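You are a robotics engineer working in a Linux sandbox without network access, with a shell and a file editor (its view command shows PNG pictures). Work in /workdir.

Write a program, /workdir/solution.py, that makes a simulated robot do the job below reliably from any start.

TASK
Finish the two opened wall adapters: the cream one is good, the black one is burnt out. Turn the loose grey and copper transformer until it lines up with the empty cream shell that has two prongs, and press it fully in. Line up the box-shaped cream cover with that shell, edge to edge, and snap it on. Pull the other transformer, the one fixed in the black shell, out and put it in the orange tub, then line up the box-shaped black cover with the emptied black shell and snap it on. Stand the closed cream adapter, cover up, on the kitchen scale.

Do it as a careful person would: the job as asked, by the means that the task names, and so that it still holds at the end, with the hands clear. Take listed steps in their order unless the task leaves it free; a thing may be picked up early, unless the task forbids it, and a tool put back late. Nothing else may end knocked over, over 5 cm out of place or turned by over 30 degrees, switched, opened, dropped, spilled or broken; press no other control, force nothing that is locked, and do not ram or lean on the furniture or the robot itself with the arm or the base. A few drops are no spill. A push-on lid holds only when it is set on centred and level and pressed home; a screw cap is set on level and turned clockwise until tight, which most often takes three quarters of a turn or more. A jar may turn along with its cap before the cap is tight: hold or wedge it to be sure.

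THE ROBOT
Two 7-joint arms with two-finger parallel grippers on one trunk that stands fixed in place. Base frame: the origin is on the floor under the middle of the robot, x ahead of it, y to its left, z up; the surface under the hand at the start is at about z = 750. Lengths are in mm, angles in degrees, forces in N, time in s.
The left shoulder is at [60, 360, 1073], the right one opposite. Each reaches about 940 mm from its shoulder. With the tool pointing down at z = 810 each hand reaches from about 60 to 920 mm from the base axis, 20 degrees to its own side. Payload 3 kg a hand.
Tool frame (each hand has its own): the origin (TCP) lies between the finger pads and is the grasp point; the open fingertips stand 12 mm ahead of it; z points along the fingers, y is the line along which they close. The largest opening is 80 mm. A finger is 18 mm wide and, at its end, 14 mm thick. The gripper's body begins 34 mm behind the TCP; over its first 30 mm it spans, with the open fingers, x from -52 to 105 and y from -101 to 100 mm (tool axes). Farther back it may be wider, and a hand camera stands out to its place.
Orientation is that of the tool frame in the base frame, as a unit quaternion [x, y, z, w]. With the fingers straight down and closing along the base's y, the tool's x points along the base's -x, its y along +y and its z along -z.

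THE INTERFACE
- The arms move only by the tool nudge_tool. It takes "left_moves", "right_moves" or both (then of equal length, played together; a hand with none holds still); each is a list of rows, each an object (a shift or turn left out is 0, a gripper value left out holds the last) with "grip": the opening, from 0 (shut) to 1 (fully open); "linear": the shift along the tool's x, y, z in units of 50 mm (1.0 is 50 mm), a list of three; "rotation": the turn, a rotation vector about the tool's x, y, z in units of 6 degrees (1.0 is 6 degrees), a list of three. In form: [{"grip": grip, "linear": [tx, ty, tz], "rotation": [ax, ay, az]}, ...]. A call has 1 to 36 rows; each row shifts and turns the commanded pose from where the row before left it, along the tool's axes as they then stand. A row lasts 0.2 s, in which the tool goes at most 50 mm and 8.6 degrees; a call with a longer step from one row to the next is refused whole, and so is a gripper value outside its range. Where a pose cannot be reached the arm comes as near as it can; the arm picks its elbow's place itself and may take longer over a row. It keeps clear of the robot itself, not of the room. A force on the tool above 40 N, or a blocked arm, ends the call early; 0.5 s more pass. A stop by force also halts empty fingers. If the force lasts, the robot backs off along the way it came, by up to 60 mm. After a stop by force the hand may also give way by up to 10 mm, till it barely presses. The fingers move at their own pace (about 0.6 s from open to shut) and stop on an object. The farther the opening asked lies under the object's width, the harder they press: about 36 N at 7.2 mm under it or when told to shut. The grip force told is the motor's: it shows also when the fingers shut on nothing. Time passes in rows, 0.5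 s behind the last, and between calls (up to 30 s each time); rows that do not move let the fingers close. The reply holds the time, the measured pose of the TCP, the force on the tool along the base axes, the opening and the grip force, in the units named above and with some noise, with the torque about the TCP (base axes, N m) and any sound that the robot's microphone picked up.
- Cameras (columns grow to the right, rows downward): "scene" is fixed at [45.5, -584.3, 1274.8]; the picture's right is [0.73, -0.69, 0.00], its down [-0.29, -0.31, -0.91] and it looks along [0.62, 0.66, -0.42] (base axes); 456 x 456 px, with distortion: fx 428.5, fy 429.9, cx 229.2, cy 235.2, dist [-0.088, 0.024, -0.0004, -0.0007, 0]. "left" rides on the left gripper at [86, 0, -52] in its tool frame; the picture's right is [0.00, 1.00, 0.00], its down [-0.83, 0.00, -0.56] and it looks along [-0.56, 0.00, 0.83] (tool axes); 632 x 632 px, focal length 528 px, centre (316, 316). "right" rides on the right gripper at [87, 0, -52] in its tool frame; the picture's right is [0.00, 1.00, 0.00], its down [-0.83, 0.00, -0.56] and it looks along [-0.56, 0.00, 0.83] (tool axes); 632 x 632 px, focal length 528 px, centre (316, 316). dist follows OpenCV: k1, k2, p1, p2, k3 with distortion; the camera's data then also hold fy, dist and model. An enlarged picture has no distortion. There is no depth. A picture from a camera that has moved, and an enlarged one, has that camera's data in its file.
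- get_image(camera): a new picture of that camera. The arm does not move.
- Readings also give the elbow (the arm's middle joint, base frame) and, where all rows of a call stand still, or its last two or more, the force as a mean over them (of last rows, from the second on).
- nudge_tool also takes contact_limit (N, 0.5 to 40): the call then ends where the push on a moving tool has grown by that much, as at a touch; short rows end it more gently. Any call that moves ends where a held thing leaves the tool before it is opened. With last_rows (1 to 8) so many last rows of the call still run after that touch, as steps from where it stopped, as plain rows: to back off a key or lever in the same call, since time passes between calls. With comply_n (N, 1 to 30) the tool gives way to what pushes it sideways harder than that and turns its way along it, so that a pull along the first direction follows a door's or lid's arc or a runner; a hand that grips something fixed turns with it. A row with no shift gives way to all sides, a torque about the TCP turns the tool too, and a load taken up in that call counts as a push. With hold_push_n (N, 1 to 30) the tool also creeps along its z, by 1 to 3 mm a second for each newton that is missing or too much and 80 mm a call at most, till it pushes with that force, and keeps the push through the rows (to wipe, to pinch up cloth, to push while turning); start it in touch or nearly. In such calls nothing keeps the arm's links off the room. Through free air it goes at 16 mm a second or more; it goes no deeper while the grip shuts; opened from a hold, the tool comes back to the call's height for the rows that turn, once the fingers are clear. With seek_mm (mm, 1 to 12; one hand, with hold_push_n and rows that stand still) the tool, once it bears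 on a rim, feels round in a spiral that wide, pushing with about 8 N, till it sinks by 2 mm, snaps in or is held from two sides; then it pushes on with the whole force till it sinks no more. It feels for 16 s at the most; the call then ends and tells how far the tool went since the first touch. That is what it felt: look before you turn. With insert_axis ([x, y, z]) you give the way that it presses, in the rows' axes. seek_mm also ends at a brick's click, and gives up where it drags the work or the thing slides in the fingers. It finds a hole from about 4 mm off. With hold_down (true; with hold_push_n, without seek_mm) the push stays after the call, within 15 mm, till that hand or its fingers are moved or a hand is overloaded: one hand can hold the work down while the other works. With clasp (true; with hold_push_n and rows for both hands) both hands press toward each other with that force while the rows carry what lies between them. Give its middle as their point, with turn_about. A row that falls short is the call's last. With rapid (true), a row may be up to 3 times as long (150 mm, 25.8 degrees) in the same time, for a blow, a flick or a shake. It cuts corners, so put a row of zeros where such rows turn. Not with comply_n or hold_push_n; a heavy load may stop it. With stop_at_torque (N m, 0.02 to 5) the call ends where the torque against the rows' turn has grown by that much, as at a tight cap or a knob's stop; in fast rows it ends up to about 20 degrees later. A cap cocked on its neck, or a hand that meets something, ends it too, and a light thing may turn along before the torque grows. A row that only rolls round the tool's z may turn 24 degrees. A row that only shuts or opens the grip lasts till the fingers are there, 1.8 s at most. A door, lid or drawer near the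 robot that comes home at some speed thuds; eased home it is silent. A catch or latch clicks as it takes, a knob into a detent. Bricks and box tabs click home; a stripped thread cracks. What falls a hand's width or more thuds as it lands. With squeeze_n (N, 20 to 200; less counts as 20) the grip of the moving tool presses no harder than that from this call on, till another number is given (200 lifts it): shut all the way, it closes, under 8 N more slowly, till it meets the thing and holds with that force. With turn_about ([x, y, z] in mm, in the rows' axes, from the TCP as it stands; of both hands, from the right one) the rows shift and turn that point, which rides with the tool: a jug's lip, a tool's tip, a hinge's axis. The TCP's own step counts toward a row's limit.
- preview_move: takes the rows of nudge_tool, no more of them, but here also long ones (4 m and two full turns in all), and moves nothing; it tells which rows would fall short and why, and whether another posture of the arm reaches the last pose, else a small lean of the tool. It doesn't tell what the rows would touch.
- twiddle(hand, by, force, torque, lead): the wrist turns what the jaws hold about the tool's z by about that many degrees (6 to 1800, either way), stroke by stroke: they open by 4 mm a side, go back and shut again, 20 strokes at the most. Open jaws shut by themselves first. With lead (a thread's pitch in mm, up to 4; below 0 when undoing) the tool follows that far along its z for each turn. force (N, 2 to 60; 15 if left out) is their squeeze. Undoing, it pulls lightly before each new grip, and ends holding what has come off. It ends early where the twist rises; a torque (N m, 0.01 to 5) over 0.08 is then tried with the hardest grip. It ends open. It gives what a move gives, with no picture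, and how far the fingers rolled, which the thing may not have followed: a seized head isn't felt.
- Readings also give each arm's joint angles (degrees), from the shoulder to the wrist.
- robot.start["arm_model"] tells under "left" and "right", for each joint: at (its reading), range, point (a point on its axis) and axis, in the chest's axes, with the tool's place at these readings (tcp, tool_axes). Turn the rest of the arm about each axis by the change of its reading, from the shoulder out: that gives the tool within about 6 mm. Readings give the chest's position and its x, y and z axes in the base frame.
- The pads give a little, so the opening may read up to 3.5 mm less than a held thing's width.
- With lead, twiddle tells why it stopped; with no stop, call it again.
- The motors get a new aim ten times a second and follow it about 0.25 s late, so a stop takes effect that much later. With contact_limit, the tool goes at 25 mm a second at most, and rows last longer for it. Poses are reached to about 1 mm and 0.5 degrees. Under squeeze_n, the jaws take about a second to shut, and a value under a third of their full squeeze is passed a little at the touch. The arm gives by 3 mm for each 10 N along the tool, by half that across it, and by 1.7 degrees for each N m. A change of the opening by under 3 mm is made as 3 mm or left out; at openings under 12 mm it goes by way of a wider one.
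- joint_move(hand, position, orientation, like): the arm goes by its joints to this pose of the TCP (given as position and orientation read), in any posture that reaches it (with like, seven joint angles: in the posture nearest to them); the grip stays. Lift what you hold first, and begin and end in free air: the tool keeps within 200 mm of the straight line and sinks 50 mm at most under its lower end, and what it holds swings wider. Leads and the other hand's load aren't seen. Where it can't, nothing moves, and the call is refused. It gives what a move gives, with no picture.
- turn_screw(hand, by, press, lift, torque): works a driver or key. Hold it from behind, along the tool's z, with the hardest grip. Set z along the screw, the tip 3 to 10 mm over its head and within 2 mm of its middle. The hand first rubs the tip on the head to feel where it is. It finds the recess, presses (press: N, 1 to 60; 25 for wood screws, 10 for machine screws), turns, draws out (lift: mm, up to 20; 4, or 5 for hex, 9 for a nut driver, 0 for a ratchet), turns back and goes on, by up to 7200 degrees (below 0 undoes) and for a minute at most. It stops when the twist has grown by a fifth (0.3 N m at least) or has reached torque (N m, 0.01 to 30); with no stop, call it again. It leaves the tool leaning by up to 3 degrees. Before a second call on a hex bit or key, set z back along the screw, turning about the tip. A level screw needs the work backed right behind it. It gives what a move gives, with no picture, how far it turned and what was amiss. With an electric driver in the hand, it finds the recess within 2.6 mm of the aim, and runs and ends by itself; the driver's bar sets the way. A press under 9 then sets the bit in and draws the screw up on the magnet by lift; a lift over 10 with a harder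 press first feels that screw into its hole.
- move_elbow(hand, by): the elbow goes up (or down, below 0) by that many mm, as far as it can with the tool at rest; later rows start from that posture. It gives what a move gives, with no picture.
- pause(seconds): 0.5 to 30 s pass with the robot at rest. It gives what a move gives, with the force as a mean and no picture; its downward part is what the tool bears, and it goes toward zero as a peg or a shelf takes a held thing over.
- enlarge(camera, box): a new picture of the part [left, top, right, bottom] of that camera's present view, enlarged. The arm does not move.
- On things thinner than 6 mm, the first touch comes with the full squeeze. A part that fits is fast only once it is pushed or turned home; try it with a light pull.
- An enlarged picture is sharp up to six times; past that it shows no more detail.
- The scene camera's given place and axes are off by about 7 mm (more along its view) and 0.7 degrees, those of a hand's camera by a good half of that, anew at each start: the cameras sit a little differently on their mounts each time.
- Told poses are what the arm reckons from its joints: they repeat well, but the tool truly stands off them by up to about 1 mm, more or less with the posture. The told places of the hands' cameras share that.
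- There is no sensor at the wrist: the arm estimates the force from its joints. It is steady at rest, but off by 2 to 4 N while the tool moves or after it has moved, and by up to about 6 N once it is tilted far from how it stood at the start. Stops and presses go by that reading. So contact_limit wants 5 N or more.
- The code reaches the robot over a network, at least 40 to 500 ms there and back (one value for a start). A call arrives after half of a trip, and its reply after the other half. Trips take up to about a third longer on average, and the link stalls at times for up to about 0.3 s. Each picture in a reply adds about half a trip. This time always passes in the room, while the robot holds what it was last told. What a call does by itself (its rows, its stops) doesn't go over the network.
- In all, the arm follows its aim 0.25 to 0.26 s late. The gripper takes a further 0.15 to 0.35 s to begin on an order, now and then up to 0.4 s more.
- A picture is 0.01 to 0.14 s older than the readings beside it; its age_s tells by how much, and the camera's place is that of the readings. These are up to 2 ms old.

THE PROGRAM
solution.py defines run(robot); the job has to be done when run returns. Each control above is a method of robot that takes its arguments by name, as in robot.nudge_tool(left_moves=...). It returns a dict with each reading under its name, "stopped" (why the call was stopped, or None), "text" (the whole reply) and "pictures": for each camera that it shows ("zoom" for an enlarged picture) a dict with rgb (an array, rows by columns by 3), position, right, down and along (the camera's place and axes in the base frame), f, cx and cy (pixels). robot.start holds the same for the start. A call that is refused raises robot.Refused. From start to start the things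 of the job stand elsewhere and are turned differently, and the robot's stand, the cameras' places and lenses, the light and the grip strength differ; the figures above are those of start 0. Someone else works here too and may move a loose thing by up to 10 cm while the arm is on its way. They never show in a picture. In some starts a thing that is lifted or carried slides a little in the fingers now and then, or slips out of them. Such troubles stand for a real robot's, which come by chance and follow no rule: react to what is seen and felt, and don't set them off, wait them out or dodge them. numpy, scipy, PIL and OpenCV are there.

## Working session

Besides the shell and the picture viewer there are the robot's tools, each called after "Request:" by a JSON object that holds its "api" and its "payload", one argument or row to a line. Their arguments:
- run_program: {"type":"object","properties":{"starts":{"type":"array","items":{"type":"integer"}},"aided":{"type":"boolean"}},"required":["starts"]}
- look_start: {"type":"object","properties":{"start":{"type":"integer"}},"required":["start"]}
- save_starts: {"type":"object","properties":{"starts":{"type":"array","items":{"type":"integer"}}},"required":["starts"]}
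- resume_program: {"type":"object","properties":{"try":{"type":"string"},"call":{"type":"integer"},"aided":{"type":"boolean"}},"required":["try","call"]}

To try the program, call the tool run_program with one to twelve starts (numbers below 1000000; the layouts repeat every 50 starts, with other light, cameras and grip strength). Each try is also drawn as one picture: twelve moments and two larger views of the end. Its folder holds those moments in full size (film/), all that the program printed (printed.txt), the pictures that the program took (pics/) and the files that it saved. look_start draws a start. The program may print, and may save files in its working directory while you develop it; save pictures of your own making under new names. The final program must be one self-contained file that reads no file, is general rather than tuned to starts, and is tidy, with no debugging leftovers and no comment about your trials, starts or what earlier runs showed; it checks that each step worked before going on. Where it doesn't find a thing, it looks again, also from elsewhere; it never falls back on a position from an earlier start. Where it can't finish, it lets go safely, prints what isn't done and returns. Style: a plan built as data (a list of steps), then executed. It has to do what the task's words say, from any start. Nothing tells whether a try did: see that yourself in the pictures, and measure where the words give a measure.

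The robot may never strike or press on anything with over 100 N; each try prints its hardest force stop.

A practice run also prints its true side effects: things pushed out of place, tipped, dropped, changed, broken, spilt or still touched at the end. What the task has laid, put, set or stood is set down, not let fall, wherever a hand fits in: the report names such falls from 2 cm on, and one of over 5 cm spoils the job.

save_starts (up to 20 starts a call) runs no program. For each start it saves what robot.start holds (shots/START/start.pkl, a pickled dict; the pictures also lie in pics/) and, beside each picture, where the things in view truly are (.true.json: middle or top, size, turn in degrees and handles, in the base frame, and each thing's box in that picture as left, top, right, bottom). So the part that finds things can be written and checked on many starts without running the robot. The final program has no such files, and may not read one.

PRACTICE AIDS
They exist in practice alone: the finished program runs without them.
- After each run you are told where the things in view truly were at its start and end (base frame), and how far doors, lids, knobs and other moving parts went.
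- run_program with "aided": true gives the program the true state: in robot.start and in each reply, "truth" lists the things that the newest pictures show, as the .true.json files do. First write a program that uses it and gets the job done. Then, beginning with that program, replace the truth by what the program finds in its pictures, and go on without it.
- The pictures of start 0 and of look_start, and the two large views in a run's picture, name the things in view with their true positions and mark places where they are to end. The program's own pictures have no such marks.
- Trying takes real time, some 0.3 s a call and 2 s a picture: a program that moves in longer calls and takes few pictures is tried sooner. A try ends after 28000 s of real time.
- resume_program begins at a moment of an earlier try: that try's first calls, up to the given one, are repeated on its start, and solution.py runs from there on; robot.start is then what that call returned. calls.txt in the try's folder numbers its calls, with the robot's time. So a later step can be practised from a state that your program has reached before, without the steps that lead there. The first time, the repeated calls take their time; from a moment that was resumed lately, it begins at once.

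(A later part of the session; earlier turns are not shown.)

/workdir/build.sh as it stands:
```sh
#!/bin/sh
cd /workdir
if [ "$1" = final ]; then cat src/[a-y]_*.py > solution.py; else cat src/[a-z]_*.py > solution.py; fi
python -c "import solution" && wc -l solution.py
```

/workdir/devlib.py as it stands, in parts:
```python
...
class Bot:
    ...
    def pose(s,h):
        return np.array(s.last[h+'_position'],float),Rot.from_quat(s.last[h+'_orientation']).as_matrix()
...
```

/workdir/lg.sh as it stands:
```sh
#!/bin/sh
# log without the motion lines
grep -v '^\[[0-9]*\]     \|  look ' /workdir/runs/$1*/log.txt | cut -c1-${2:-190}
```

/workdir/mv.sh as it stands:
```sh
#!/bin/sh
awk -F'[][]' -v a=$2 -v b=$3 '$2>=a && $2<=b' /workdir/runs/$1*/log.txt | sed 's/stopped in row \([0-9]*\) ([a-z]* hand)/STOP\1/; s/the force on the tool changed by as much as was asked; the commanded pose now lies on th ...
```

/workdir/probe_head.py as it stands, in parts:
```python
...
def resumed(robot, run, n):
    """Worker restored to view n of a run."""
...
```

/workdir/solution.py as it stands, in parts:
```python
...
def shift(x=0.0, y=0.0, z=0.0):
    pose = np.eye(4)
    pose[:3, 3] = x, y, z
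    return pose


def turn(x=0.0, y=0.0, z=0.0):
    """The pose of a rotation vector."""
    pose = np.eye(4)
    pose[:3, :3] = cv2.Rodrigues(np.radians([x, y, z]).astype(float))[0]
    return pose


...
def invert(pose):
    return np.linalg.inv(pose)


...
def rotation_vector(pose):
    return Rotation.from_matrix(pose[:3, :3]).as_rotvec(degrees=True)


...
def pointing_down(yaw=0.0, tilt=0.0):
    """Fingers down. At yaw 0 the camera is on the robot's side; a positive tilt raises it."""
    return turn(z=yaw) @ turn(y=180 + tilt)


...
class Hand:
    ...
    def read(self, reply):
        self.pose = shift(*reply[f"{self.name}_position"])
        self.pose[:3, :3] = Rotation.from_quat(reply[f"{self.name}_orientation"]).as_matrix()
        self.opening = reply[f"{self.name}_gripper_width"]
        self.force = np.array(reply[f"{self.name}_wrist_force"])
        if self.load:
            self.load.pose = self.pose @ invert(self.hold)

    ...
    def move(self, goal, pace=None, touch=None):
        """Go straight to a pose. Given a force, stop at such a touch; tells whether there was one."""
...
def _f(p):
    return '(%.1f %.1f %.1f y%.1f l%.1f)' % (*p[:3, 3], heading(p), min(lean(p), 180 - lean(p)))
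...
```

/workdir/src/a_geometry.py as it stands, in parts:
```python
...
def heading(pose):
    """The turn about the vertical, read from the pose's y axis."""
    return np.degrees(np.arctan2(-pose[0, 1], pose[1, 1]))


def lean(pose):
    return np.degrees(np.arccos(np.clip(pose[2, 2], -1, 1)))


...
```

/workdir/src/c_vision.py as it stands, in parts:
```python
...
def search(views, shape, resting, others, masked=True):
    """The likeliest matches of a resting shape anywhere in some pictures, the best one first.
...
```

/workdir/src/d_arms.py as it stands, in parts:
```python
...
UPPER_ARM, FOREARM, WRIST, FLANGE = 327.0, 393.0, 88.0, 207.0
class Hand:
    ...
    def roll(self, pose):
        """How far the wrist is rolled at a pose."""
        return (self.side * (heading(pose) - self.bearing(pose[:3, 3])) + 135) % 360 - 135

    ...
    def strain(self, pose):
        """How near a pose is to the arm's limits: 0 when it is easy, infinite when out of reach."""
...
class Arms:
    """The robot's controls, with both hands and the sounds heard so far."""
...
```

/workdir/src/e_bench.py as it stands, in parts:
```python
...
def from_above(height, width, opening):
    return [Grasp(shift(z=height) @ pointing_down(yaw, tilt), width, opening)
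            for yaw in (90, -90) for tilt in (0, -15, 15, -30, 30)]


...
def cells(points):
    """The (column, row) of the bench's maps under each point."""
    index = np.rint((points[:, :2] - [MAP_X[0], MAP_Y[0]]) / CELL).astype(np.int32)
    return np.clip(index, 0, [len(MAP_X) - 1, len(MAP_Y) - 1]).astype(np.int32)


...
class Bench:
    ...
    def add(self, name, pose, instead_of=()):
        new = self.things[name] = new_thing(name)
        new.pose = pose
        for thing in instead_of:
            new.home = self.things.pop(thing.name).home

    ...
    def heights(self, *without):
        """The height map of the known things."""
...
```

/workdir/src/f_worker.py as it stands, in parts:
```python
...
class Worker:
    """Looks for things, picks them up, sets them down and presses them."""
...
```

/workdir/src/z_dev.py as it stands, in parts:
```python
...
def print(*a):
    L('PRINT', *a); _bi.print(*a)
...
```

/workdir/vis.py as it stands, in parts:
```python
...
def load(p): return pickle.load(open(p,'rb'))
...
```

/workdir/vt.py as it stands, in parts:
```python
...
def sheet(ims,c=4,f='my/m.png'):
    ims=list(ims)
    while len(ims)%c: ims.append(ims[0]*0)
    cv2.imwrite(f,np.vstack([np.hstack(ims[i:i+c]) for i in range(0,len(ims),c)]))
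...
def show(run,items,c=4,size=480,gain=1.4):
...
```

```bash
cd /workdir; cat > t17.py <<'E'
from vt import *
import re
out=pickle.load(open('runs/030_start16/prev.pkl','rb'))
print([o[4][:400] for o in out if 'every' not in o[4]][:3])
R=np.arange(460,90,-15)
tab={}
for yaw,z,tilt,b,t in out:
    m=re.search(r'row (\d+): ([^;]*)',t)
    tab[yaw,z,tilt,b]=('  -  ' if not m else '%3d%s'%(R[int(m.group(1))-1],{'the arm would':'B '}.get(m.group(2)[:13],m.group(2)[6:7]+' ' if 'joint' in m.group(2) else '? ')))
for yaw in (0,50,100,150,-50):
    for z in (790,860,1050):
        print('%4d %5d'%(yaw,z),' | '.join(' '.join(tab[yaw,z,t,b] for b in (10,-20,-45,-70)) for t in (-25,0,30)))
E
python t17.py
```

```text
["right hand would fall short: row 2, 3, 4, 5, 6, 7, 8, 9, 10, 11, 12, 13, 14, 15, 16, 17, 18, 19, 20, 21, 22, 23, 24, 25 (row 2: the arm would meet the robot's body; short by 16.0 mm and 0.0 degrees; another posture of the arm reaches the last pose)", 'right hand would fall short: row 1, 2, 3, 4, 5, 6, 7, 8, 9, 10, 11, 12, 13, 14, 15, 16, 17, 18, 19, 20, 21, 22, 23, 24, 25 (row 1: joint 4 at its end (1 is at the shoulder); short by 233.0 mm and 14.0 degrees; another posture of the arm reaches the last pose)', 'right hand would fall short: row 1, 2, 3, 4, 5, 6, 7, 8, 9, 10, 11, 12, 13, 14, 15, 16, 17, 18, 19, 20, 21, 22, 23, 24, 25 (row 1: joint 4 at its end (1 is at the shoulder); short by 202.0 mm and 0.0 degrees; another posture of the arm reaches the last pose)']
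   0   790   -     -   445B  4604  |   -     -     -   4604  |   -     -     -   4602 
   0   860 1451    -   430B  4604  |   -     -   4304  4604  |   -     -     -   4602 
   0  1050   -     -   460B  4602  |   -     -     -   460B  |   -     -     -   400B 
  50   790   -     -   340B  4604  |   -     -     -   4604  |   -     -     -   4604 
  50   860   -   2201  4604  4604  |   -     -   4304  4604  |   -     -     -   4604 
  50  1050   -     -   4152  4602  |   -     -     -   4602  |   -     -     -   460B 
 100   790   -     -     -   4604  |   -     -     -   4604  |   -     -     -   4604 
 100   860   -     -   4154  4604  |   -     -   4304  4604  |   -     -     -   460B 
 100  1050   -     -   310B  430B  |   -     -     -   4602  |   -     -     -   460B 
 150   790   -     -     -   4604  |   -     -     -   4604  |   -     -   3854  4604 
 150   860   -     -   2952  4604  |   -     -   4304  4604  |   -     -   460B  4604 
 150  1050   -     -     -   400B  |   -     -     -   4602  |   -     -   400B  460B 
 -50   790 100B  1151  1455  4604  |   -     -     -   4604  |   -     -   2954  4604 
 -50   860 1451  2651  4604  4604  | 1451    -   4304  4604  |   -     -   3404  4602 
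 -50  1050   -     -     -   460B  |   -     -     -   4602  |   -     -     -   415B 
```

```bash
cd /workdir; cat > p3.py <<'E'
def _run(robot):
    w, hand = resumed(robot, '026_start16', 22)
    def st(tag):
        r = robot.pause(seconds=0.5); hand.read(r); print(tag, _f(hand.pose), r['right_joint angles'], r['right_elbow'])
    st('begin')
    s0 = pickle.load(open('/workdir/shots/0/start.pkl', 'rb')); print(s0['arm_model']['right']['range'], s0['arm_model']['right']['axis'])
    def row(a, b):
        s = invert(a) @ b
        return {"linear": (s[:3, 3] / 50).tolist(), "rotation": (rotation_vector(s) / 6).tolist()}
    T = shift(245.1, -216.7, 750) @ turn(z=-80.2); g = T @ shift(z=39) @ pointing_down(90, 15); hov = g @ shift(z=-65)
    for k in range(2):
        try: hand.move(hov)
        except Trouble as t: print(t)
        st('hover')
    print(robot.preview_move(right_moves=[row(hand.pose, g)])['text'])
    for by in (100, -50):
        r = robot.move_elbow(hand='right', by=by); print([l for l in r['text'].splitlines() if not l.startswith(('left_', 'right_', 'chest'))]); st('elbow')
        print(robot.preview_move(right_moves=[row(hand.pose, g)])['text'])
    r = robot.joint_move(hand='right', position=hov[:3, 3].tolist(), orientation=Rotation.from_matrix(hov[:3, :3]).as_quat().tolist(), like=[5, 2, 0, 112, 0, 66, 5]); st('joint')
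    print(robot.preview_move(right_moves=[row(hand.pose, g)])['text'])
E
./build.sh; cat probe_head.py p3.py >> solution.py
```

```text
1703 solution.py
```

Request:
{"api": "resume_program", "payload": {
  "try": "026_start16",
  "call": 47,
  "aided": true
}}

```text
start 16: the program ran to its end; ended at 135 s after 16 calls; force stops 0; side effects: none; picture: runs/031_start16/film.png
truly, at the start (base frame, mm): adapter transformer middle [253.0, -213.0, 769.0], turned -80.0 degrees; cream adapter shell top [312.0, -77.0, 753.0], turned 11.0 degrees; wall adapter middle [303.0, -72.0, 761.0], turned 11.0 degrees; adapter transformer middle [408.0, 73.0, 772.0], turned -90.0 degrees; copper tub middle [630.0, 310.0, 782.0], turned -88.0 degrees; wall adapter middle [407.0, 78.0, 761.0], turned -90.0 degrees; kitchen scale pan top [638.0, 100.0, 768.0], turned -90.0 degrees; bundled power cord middle [568.0, -102.0, 763.0], turned -90.0 degrees; adapter cover middle [420.0, -320.0, 765.0], turned -90.0 degrees; small copper coil middle [670.0, 340.0, 760.0], turned -90.0 degrees; gold cable connector middle [673.0, -322.0, 756.0], turned -167.0 degrees; antenna cable end middle [710.0, -305.0, 761.0]; cord strain relief middle [719.0, -47.0, 818.0], turned -81.0 degrees; kitchen scale middle [620.0, 100.0, 759.0], turned -90.0 degrees; adapter cover middle [400.0, 220.0, 765.0], turned -90.0 degrees; antenna lead middle [757.0, -296.0, 774.0]
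truly, at the end (base frame, mm): adapter transformer middle [253.0, -213.0, 769.0], turned -80.0 degrees; cream adapter shell top [312.0, -77.0, 753.0], turned 11.0 degrees; wall adapter middle [303.0, -72.0, 761.0], turned 11.0 degrees; adapter transformer middle [408.0, 73.0, 772.0], turned -90.0 degrees; copper tub middle [630.0, 310.0, 782.0], turned -88.0 degrees; wall adapter middle [407.0, 78.0, 761.0], turned -90.0 degrees; kitchen scale pan top [638.0, 100.0, 768.0], turned -90.0 degrees; adapter cover middle [420.0, -320.0, 765.0], turned -90.0 degrees; bundled power cord middle [568.0, -102.0, 763.0], turned -90.0 degrees; boards tub middle [634.0, 500.0, 782.0], turned -92.0 degrees; adapter cover middle [400.0, 220.0, 765.0], turned -90.0 degrees; kitchen scale tare button middle [534.0, 45.0, 769.0], slid to -0.0 (shut 0.0, open 2.0); small circuit board middle [670.0, 500.0, 761.0], turned -78.0 degrees; small copper coil middle [670.0, 340.0, 760.0], turned -90.0 degrees; gold cable connector middle [673.0, -322.0, 756.0], turned -167.0 degrees; power lead middle [664.0, -51.0, 767.0]
truly, parts that move: kitchen scale tare button slides from 0 (shut) to 2 (open) mm: -0 at the start, -0 to -0 on the way, -0 at the end
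begin (411.6 -316.5 909.3 y176.3 l20.0) [14.8, -17.5, -19.2, 172.0, -51.8, 7.2, -130.4] [47.1, -392.2, 1398.0]
[[-164.0, 164.0], [-99.0, 99.0], [-164.0, 164.0], [6.0, 174.0], [-164.0, 164.0], [-33.0, 179.0], [-209.0, 119.0]] [[0.0, 0.0, 1.0], [-0.0949, 0.9955, 0.0], [0.0389, 0.0037, 0.9992], [-0.0855, 0.9963, -0.0004], [0.9108, 0.078, -0.4054], [-0.0853, 0.9964, 0.0002], [-0.0015, 0.0001, -1.0]]
hover (261.3 -214.4 852.6 y10.2 l15.2) [22.3, -16.1, 13.8, 173.5, 17.0, 37.3, 10.1] [42.1, -346.1, 1399.2]
hover (261.2 -213.8 852.0 y9.6 l14.7) [22.4, -16.2, 14.0, 173.8, 17.2, 36.6, 10.6] [42.1, -346.1, 1399.2]
every row is in reach
['time: 126.0', 'right hand out of reach, approached as far as the arm can: row 1']
elbow (261.2 -213.8 852.0 y9.6 l14.7) [22.4, -16.2, 14.0, 173.8, 17.2, 36.6, 10.6] [42.1, -346.1, 1399.2]
every row is in reach
['time: 130.1']
elbow (261.3 -213.8 851.9 y9.6 l14.7) [-23.3, -33.1, 70.5, 170.3, 52.4, 51.5, -13.7] [-47.0, -229.0, 1353.1]
every row is in reach
joint (262.7 -213.8 852.0 y9.7 l15.1) [-10.3, -22.2, 52.9, 171.7, 37.9, 43.0, -4.0] [0.0, -281.8, 1384.1]
every row is in reach
calls 3 pics 0 robot s 123.0 real s 18
```

```bash
cd /workdir; cat > t18.py <<'E'
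from vt import *
import re
s0=pickle.load(open('shots/0/start.pkl','rb'))
class R: start=s0
A=Arms(R())
def stretch(h,pose):
    flange = pose[:3, 3] - FLANGE * pose[:3, 2] - h.shoulder
    along = flange @ pose[:3, 2]
    return np.hypot(along, np.linalg.norm(flange - along * pose[:3, 2]) - WRIST)
o=[]
for f in sorted(glob.glob('runs/02[36]*/v*.pkl')):
    d=pickle.load(open(f,'rb')); h=getattr(A,d['hand']); o.append((stretch(h,d['tool']),f[5:],d['hand'],d['tool'][:3,3].round(),round(h.roll(d['tool'])),round(180-lean(d['tool']))))
o.sort(key=lambda x:x[0])
for x in o[:14]: print(x)
T = shift(245.1, -216.7, 750) @ turn(z=-80.2)
for g in from_above(39,44,58):
    print([(round(stretch(h,T@g.hold)),round(h.strain(T@g.hold),1)) for h in A.hands], round(heading(T@g.hold)), round(180-lean(g.hold)))
E
python t18.py; ./mv.sh 026_start9 300 309 150;  ./lg.sh 026_start33 200 | tail -22
```

```text
(np.float64(190.91953457853117), '023_start8/v022.pkl', 'right', array([ 427., -363.,  884.]), 169, 34)
(np.float64(202.0162073881842), '026_start16/v022.pkl', 'right', array([ 412., -316.,  909.]), 169, 20)
(np.float64(202.25880367793076), '026_start26/v022.pkl', 'right', array([ 412., -319.,  911.]), 170, 20)
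(np.float64(204.27644354352162), '026_start16/v015.pkl', 'left', array([388., 221., 910.]), 170, 20)
(np.float64(206.13888724134674), '026_start26/v015.pkl', 'left', array([391., 221., 909.]), 170, 20)
(np.float64(212.30946577162172), '026_start16/v023.pkl', 'right', array([ 261., -214.,  851.]), -26, 15)
(np.float64(214.60198265925652), '023_start8/v015.pkl', 'left', array([411., 186., 884.]), 169, 34)
(np.float64(221.1409416473303), '026_start16/v020.pkl', 'right', array([ 385., -372.,  904.]), 58, 10)
(np.float64(221.29602986367922), '026_start26/v020.pkl', 'right', array([ 385., -373.,  905.]), 59, 10)
(np.float64(221.78796129220092), '026_start16/v013.pkl', 'left', array([376., 282., 903.]), 59, 10)
(np.float64(225.09519271975597), '026_start26/v013.pkl', 'left', array([380., 280., 902.]), 59, 10)
(np.float64(238.97803130722616), '026_start39/v015.pkl', 'left', array([442., 271., 910.]), 170, 20)
(np.float64(247.74020409113135), '026_start39/v024.pkl', 'right', array([ 375., -245.,  851.]), -96, 0)
(np.float64(251.6561417417447), '026_start39/v053.pkl', 'right', array([ 377., -236.,  848.]), 84, 15)
[(165, np.float64(0.0)), (523, np.float64(4.0))] 10 0
[(145, inf), (519, np.float64(4.0))] 10 15
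[(207, np.float64(0.0)), (533, np.float64(4.0))] 10 15
[(145, inf), (522, np.float64(4.0))] 10 30
[(260, np.float64(0.0)), (549, np.float64(4.0))] 10 30
[(165, np.float64(0.3)), (523, np.float64(3.2))] -170 0
[(207, np.float64(0.3)), (533, np.float64(3.2))] -170 15
[(145, inf), (519, np.float64(3.2))] -170 15
[(260, np.float64(0.3)), (549, np.float64(3.2))] -170 30
[(145, inf), (522, np.float64(3.2))] -170 30
[300]   look left v061
[300]   LOAD v061 cream adapter change [-1.2 -0.8 -0.2] [-0.3 -0.3 -0.1] ERR(-0.3 -1.3 -0.4 y0.2) tilt1 0.73/0.7 0.69/0.7 0.44/0.6 0.40/0.7 0.48/0.8 0
[301]     l 1  (838.5 49.7 840.4 y-14.5 l15.2) F [-0.4, 0.4, -0.6] w 60.5 j7 22.5 
[302]     l 2 7 (836.8 48.5 812.1 y-15.1 l15.1) F [0.3, 1.0, -0.3] w 60.5 j7 21.8 
[303]     l 1 7 (837.4 49.9 810.1 y-14.7 l15.1) F [1.6, 0.0, -1.6] w 60.5 j7 22.3 
[304]     l 8 6 (837.4 49.9 804.6 y-14.7 l15.1) F [0.7, 1.1, -0.1] w 60.5 j7 22.1 ["STOP6: touch"]
[305]     l 1  (837.4 49.8 804.7 y-14.7 l15.1) F [-0.3, 2.4, 1.3] w 72.4 j7 22.1 
[306]     l 4  (820.6 53.3 866.8 y-14.7 l15.1) F [0.1, 1.9, 1.4] w 72.4 j7 25.0 
[307]   look left v062
[307]   REC v062 cream adapter True (836.9 51.0 768.0 y-104.8 l0.0) moved 0.2 0.0 ERR(-0.8 -1.0 0.0 y0.2) tilt0 0.87/1.0 0.54/0.9 0.1s
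[308]     l 1  (820.1 53.0 866.7 y-14.7 l15.1) F [-0.6, 1.2, 2.3] w 79.9 j7 25.2 
[309]     l 22  (811.1 52.5 917.8 y-61.2 l2.0) F [-0.4, 1.1, 0.0] w 79.9 j7 -32.6 ['left hand out of reach, approached as far as the arm can: row 7 (r
[309] PRINT Trouble (stand the cream adapter on the scale): the left hand did not get where it was sent (out of reach).
[116] STEP pull the transformer out of the black shell t 195.2 cpu 36
[119]   REC v033 open black adapter True (599.0 21.1 750.0 y-90.0 l0.0) moved 1.7 0.0 ERR(-1.1 -1.5 0.0 y0.0) tilt0 0.83/0.9 0.73/0.9 0.1s
[122]   REC v034 open black adapter True (599.2 21.1 750.0 y-90.0 l0.0) moved 0.2 0.1 ERR(-1.1 -1.3 0.0 y-0.0) tilt0 0.86/0.9 0.75/0.9 0.1s
[129]   LOAD v035 open black adapter change [-0.1  1.1  0.8] [-0.3 -1.8 -0.4] ERR(-1.4 0.6 0.7 y-0.6) tilt1 0.81/0.9
[136]   REC v036 open black adapter True (599.6 21.2 750.0 y-39.7 l0.0) moved 0.7 0.3 ERR(-1.1 0.8 0.0 y0.3) tilt0 0.85/0.9 0.72/0.9 0.1s
[140]   REC v037 open black adapter True (599.7 19.1 750.0 y-39.6 l0.0) moved 2.1 0.1 ERR(0.3 -0.8 0.0 y0.4) tilt0 0.69/0.9 0.61/0.9 0.31/0.9 0.30/1.0 0.20/0.8 0.19/0.7 0.16/0.1 0.14/0.1 0.28/0.9 0.6s
[168]   REC v038 burnt transformer True (598.8 11.1 753.0 y-37.3 l0.2) moved 2.1 2.3 ERR(0.0 0.3 -1.0 y-0.3) tilt0 0.85/0.9 0.75/0.9 0.1s
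[168] STEP put that transformer in the orange tub t 274.2 cpu 38
[172]   REC v039 tub True (613.0 323.1 750.0 y-176.9 l0.0) moved 0.3 0.0 ERR(0.9 -1.1 0.0 y0.1) tilt0 0.89/1.0 0.89/1.0 0.0s
[175]   REC v040 burnt transformer True (598.3 12.4 753.0 y-37.0 l0.2) moved 1.5 0.3 ERR(-1.2 1.1 -1.0 y0.0) tilt0 0.85/0.9 0.69/0.9 0.1s
[183]   LOAD v041 burnt transformer change [0.5 0.8 1.4] [-0.1 -2.3 -0.2] ERR(-0.4 1.8 0.0 y0.2) tilt2 0.83/0.9
[190]   REC v042 burnt transformer True (612.3 345.3 754.0 y3.0 l0.0) moved 0.6 0.1 ERR(-1.0 2.2 0.0 y0.0) tilt0 0.80/0.9 0.64/0.9 0.1s
[193]   REC v043 tub True (612.9 322.6 750.0 y-176.9 l0.0) moved 0.4 0.0 ERR(1.1 -0.7 0.0 y0.1) tilt0 0.88/1.0 0.88/1.0 0.0s
[193] STEP snap the black cover on t 314.5 cpu 38
[193] PRINT Trouble (snap the black cover on): the fingers cannot get round the black cover.
[193] PRINT Trouble (snap the black cover on): the fingers cannot get round the black cover.
[193] PRINT Trouble (snap the black cover on): the fingers cannot get round the black cover.
[193] PRINT Trouble (snap the black cover on): the fingers cannot get round the black cover.
[193] PRINT Trouble (snap the black cover on): the fingers cannot get round the black cover.
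[193] PRINT Trouble (snap the black cover on): the fingers cannot get round the black cover.
[193] PRINT Trouble (snap the black cover on): the fingers cannot get round the black cover.
[194] PRINT Not done: snap the black cover on; stand the black adapter as it stood; stand the cream adapter on the scale; take the hands away.
```

```bash
cd /workdir; ./lg.sh 026_start39 220 | grep -i "scale\|IDENT" | cut -c1-330; ./lg.sh 026_start10 200 | sed -n '/snap the black cover on t/,/stand the black/p'
```

```text
[18]   IDENT {'tub': '(607.0 338.1 750.0 y-87.1 l0.0)', 'scale': '(669.6 152.1 750.0 y-89.7 l0.0)', 'open black adapter': '(450.7 121.0 750.0 y-89.8 l0.0)', 'loose transformer': '(482.2 -140.1 750.0 y-167.9 l0.0)', 'crea
[18]   IDENT {'black cover': '(450.7 269.6 750.0 y-90.0 l0.0)'} 13.2s
[236] STEP stand the cream adapter on the scale t 374.6 cpu 39
[239]   REC v052 scale True (670.4 150.2 750.0 y90.2 l0.0) moved 4.7 0.1 ERR(-0.2 0.4 0.0 y-179.8) tilt0 0.66/1.0 0.69/1.0 0.75/1.0 0.71/1.0 0.26/1.0 0.22/1.0 0.22/1.0 0.23/1.0 0.69/1.0 0.3s
[260]   REC v056 scale True (670.6 150.0 750.0 y90.2 l0.0) moved 0.2 0.0 ERR(-0.0 0.6 0.0 y-179.8) tilt0 0.64/0.8 0.65/0.8 0.24/1.0 0.26/1.0 0.27/0.9 0.26/0.9 0.42/0.8 0.38/0.8 0.43/0.8 0.3s
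[194] STEP snap the black cover on t 316.4 cpu 39
[197]   REC v044 black cover True (500.9 219.1 750.0 y-90.3 l0.0) moved 1.4 0.1 ERR(0.9 0.9 0.0 y-0.3) tilt0 0.82/1.0 0.61/1.0 0.1s
[204]   LOAD v045 black cover change [ 0.8 -1.4 -0.5] [1.4 0.4 0.3] ERR(0.5 0.0 -0.6 y-0.5) tilt0 0.53/0.7 0.64/0.7 0.40/0.6 0.45/0.8 0.23/0.8 0.22/0.8 0.11/0.9 0.53/0.6 0.40/0.6 0.00/0.0 0.30/0.8 0.3
[204]   REC v045 black shell True (523.1 -9.6 750.0 y-55.8 l0.1) moved 2.2 0.9 ERR(1.0 -0.9 -0.0 y-0.8) tilt0 0.73/0.8 0.64/0.8 0.1s
[206]   LOAD v046 black cover change [ 0.1 -1.3  5.8] [29.  -0.1  0.8] TRUE [([524.0, -9.0, 826.0], -55.0, 2)] mid [515.9 -15.  829.2] 0.64/0.7 0.64/0.7 0.44/0.7 0.50/0.8 0.28/0.8 0.29/0.8 0.28/0.9 0.
[206] PRINT Trouble (snap the black cover on): the black cover could not be brought to its place.
[215]   REC v047 cream adapter True (379.8 -41.9 750.0 y-54.8 l0.0) moved 1.4 0.1 ERR(0.7 -0.0 0.0 y-0.8) tilt0 0.92/0.9 0.65/0.9 0.1s
[215]   REC v047 black shell False (523.1 -9.6 750.0 y-55.8 l0.1) moved 0.0 0.0 ERR(1.0 -0.9 -0.0 y-0.8) tilt0 0.08/0.9 0.03/0.9 0.50/0.7 0.50/0.7 0.21/0.9 0.20/0.9 0.28/0.9 0.21/0.9 0.51/0.7 0.6s
[215]   ANY [47, 48] black cover True (502.1 -24.3 747.9 y124.5 l1.0) side 0 lean 1 propped True ERR(1.0 -25.9 -25.1 y-179.5) tilt0 0.66/0.5 0.64/1.0 0.63/1.0 0.62/1.0 0.62/1.0 flat ['0.57/1.0'] 7.2s
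[217]   ANY [49] black cover False (502.1 -24.3 747.9 y124.5 l1.0) side 0 lean 1 propped True ERR(1.0 -25.9 -25.1 y-179.5) tilt0 0.52/1.0 0.52/1.0 0.52/0.7 0.51/1.0 0.51/1.0 flat ['0.47/1.0'] 3.3s
[219]   ANY [50] black cover True (471.5 -27.4 779.5 y38.9 l18.3) side 5 lean 162 propped True TRUE [] mid [472.  -32.1 765.2] 0.55/0.9 0.55/0.9 0.53/1.0 0.53/1.0 0.53/1.0 flat ['0.48/0.9'] 3.8s
[222]   REC v051 black cover True (477.7 -25.2 780.2 y43.3 l18.5) moved 6.6 4.3 TRUE [] mid [478.5 -29.9 765.9] 0.52/0.9 0.44/0.9 0.1s
[226] PRINT Trouble (snap the black cover on): the fingers did not get hold of the black cover.
[228]   REC v052 black adapter True (526.1 -6.0 750.0 y-55.1 l0.1) moved 4.7 0.7 ERR(0.2 0.8 -0.0 y-0.1) tilt0 0.72/0.9 0.63/0.9 0.1s
[228] STEP stand the black adapter as it stood t 392.1 cpu 59
```

```bash
cd /workdir; python - <<'E'
import glob,re,numpy as np
for f in sorted(glob.glob('runs/0[12]*/log.txt')):
    for l in open(f):
        m=re.search(r'LOAD v(\d+) (.*) change \[(.*?)\] \[(.*?)\] (.*)',l)
        if m:
            a=np.array(m.group(3).split(),float); b=np.array(m.group(4).split(),float)
            if np.linalg.norm(a)>3.5 or np.linalg.norm(b)>4: print(f[5:-8],m.group(1),m.group(2),a,b,m.group(5)[:95])
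E
python -c "
from vt import *
show('026_start10',[(45,'L'),(46,'L'),(47,'black cover'),(49,None)],4,480,1.8)"
```

```text
016_start0 042 burnt transformer [-1.4  5.7  3.2] [ 9.1  0.  -0.2] ERR(-1.0 4.9 4.1 y-0.4) tilt2 0.56/0.7 0.56/0.7 0.52/0.8 0.57/0.6 0.35/0.8 0.46/0.9 0.20/0.6 0.
016_start0 049 burnt transformer [ 0.6 -8.1 -4.2] [-3.   0.   0.4] ERR(-0.2 -6.4 -3.7 y0.5) tilt0 0.73/0.6
016_start0 050 burnt transformer [-0.4  8.3  4.4] [ 2.2 -0.  -0.5] ERR(-0.5 2.5 -0.6 y0.3) tilt3 0.72/0.8 0.72/0.8 0.51/0.6 0.58/0.8 0.46/0.6 0.42/0.7 0.58/0.8 0.
021_start3 033 cream cover [ 0.3  0.5 -5. ] [-0.6 -0.  -0.8] ERR(-0.0 0.5 0.0 y-1.4) tilt0 0.67/0.7 0.81/0.8 0.50/0.8 0.71/0.5 0.81/0.8 0.30/0.8 0.50/0.8 0.
021_start3 044 burnt transformer [ 1.1 -6.1 10.5] [-12.   -0.1  -1.1] ERR(0.2 -5.0 9.7 y-1.0) tilt1 0.40/0.7 0.44/0.6 0.65/0.6 0.44/0.6 0.37/0.8 0.40/0.9 0.32/0.7 0.
021_start5 037 burnt transformer [-0.6  5.   5.5] [13.9  0.1 -1.5] ERR(1.2 7.5 6.1 y-1.3) tilt4 0.54/0.8 0.55/0.8 0.48/0.9 0.50/0.7 0.44/0.8 0.44/0.9 0.47/0.9 0.4
023_start2 048 black cover [ 1.2  1.1 -0.3] [ 3.1 -1.5  2.2] ERR(1.6 -0.9 1.3 y0.6) tilt4 0.74/0.7
023_start2 066 cream adapter [ -0.5 -10.3   7.1] [-25.2  -0.7   1.4] ERR(-150.5 -29.4 44.8 y1.1) tilt0 0.38/0.6 0.36/0.6 0.56/0.4 0.34/0.8 0.40/0.8 0.38/0.7 0.29/0.
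023_start3 044 burnt transformer [0.  3.6 9.6] [-4.  -0.2 -1.6] ERR(-0.6 2.5 5.7 y-1.7) tilt0 0.61/0.9 0.70/0.7 0.33/0.9 0.43/0.9 0.54/0.9 0.27/0.9 0.49/0.9 0.
023_start3 045 burnt transformer [ 0.7 -2.1 -2.6] [-3.2 -3.8 -2.6] ERR(0.1 1.3 6.9 y-3.5) tilt8 0.62/0.8 0.65/0.9 0.46/0.7 0.42/0.9 0.65/0.9 0.37/0.8 0.43/0.9 0.3
023_start3 046 burnt transformer [ 2.5  3.1 -2. ] [ 6.1 -3.1  2.5] ERR(1.7 4.7 4.4 y-0.5) tilt9 0.75/0.8
023_start3 047 burnt transformer [ 1.  -1.5 -4. ] [ 2.2 -0.6  0.8] ERR(2.4 1.4 0.0 y-0.3) tilt2 0.80/0.9
023_start8 059 cream adapter [0.  5.3 6. ] [25.5 -0.2  1. ] ERR(0.8 4.7 5.6 y0.6) tilt0 0.43/0.7 0.42/0.7 0.22/0.7 0.37/0.8 0.35/0.8 0.26/0.9 0.11/0.8 0.30
023_start8 060 cream adapter [ 1.3 -7.4 -3.9] [-24.7  -0.5  -0.1] ERR(1.4 -4.5 4.1 y0.8) tilt25 0.27/0.5 0.25/0.4 0.58/0.7 0.36/0.3 0.47/0.8 0.60/0.7 0.44/0.7 0.
025_start1 011 loose transformer [ 3.  -1.1 -1.1] [-0.8 -4.   0.4] TRUE [([458.0, -249.0, 818.0], -4.0, 90)] mid [ 461.6 -248.6  810.7] 0.79/0.7
025_start1 018 cream cover [-1.1 -3.6  0.6] [-0.5  0.4  0.4] TRUE [([611.0, -310.0, 825.0], -120.0, 93)] mid [ 610.6 -309.7  824.4] 0.84/0.8 0.92/0.8
026_start10 046 black cover [ 0.1 -1.3  5.8] [29.  -0.1  0.8] TRUE [([524.0, -9.0, 826.0], -55.0, 2)] mid [515.9 -15.  829.2] 0.64/0.7 0.64/0.7 0.44/0.7 0.50
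026_start12 062 cream adapter [0.7 4.2 2.9] [22.7 -0.3  0.5] TRUE [([580.0, -131.0, 821.0], 120.0, 0)] mid [ 584.9 -127.1  815.1] 0.52/0.8 0.50/0.8 0.51/0.7
026_start12 063 cream adapter [ -0.5  -4.4 -10.5] [-14.7   0.4   0.4] TRUE [([577.0, -137.0, 817.0], 149.0, 23)] mid [ 579.5 -131.7  802.3] 0.42/0.5 0.53/0.4 0.61/0.
026_start12 071 cream adapter [ -3.7  11.7 -12. ] [13.2  5.9  0.4] TRUE [([579.0, -135.0, 813.0], 151.0, 14)] mid [ 578.8 -135.6  801. ] 0.46/0.7 0.48/0.7 0.64/0.
026_start12 085 cream adapter [ -3.2  14.  -13.7] [14.3  4.2  0.2] TRUE [([578.0, -136.0, 811.0], 151.0, 14)] mid [ 578.  -137.6  800.3] 0.34/0.7 0.50/0.8 0.61/0.
026_start12 094 cream adapter [ -5.1  12.4 -11.7] [12.6  6.6  1. ] TRUE [([578.0, -136.0, 813.0], 151.0, 14)] mid [ 578.5 -137.2  801.5] 0.47/0.7 0.51/0.7 0.69/0.
026_start12 106 cream adapter [-1.  10.1 -8.6] [11.8  1.9 -0.1] ERR(160.3 27.0 29.4 y-120.3) tilt0 0.49/0.7 0.50/0.7 0.67/0.6 0.60/0.7 0.69/0.9 0.54/0.7 0.73/0
026_start14 045 black cover [-0.3  2.7 -0. ] [ 4.1 -0.4  0.4] ERR(-0.6 1.9 0.7 y0.6) tilt1 0.64/0.8 0.68/0.8
026_start14 046 black cover [-0.3 -2.5  0.4] [-4.4  0.2 -0.3] ERR(-1.0 -2.0 0.5 y-0.4) tilt4 0.70/0.8
```

View /workdir/my/m.png

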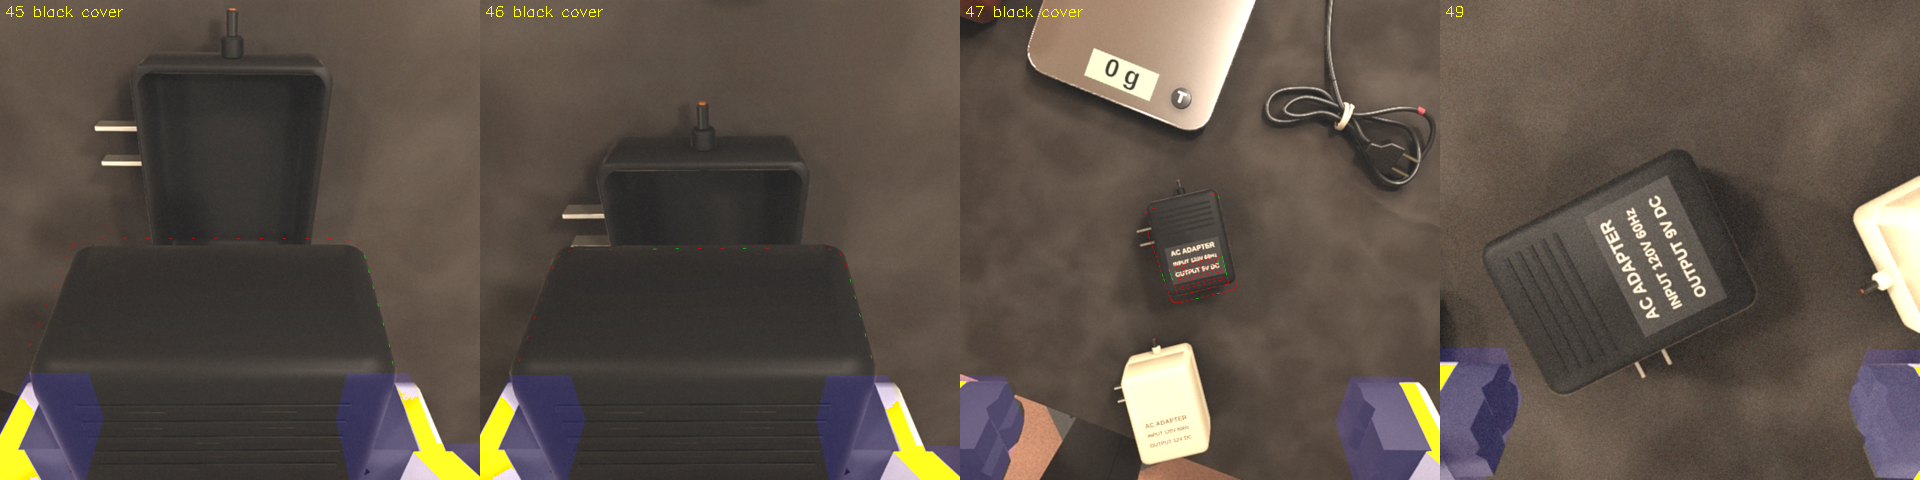

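```bash
cd /workdir; cat >> vt.py <<'E'
def offline(run, n):
    folder = glob.glob(f'/workdir/runs/{run}*')[0]
    d = pickle.load(open(f'{folder}/v{n:03d}.pkl', 'rb'))
    class R: start = pickle.load(open('/workdir/shots/0/start.pkl', 'rb'))
    w = Worker(R())
    for k, p in d['things'].items(): w.bench.add(k, p)
    w.bench.clutter = pickle.load(open(f'{folder}/clutter.pkl', 'rb'))
    first = pickle.load(open(f'{folder}/v023.pkl', 'rb'))['things']
    w.bench.work_area = cv2.convexHull(np.array([p[:2, 3] for k, p in first.items() if k not in ('tub', 'scale')], np.float32))
    return w
def benchmap(w):
    h = w.bench.heights(); im = np.zeros(h.shape + (3,), np.uint8); im[..., 1] = np.clip((h - 750) * 3 + 60 * (h > 750), 0, 255); im[..., 2] = w.bench.clutter * 255
    cv2.polylines(im, [cells(w.bench.work_area[:, 0])], True, (255, 255, 0))
    return im[::-1].copy()
E
python -c "
from vt import *
ims=[benchmap(offline('026_start%d'%s,40))[50:650] for s in (33,39,26,10)]
sheet(ims,4)
"
```

```text
(no output)
```

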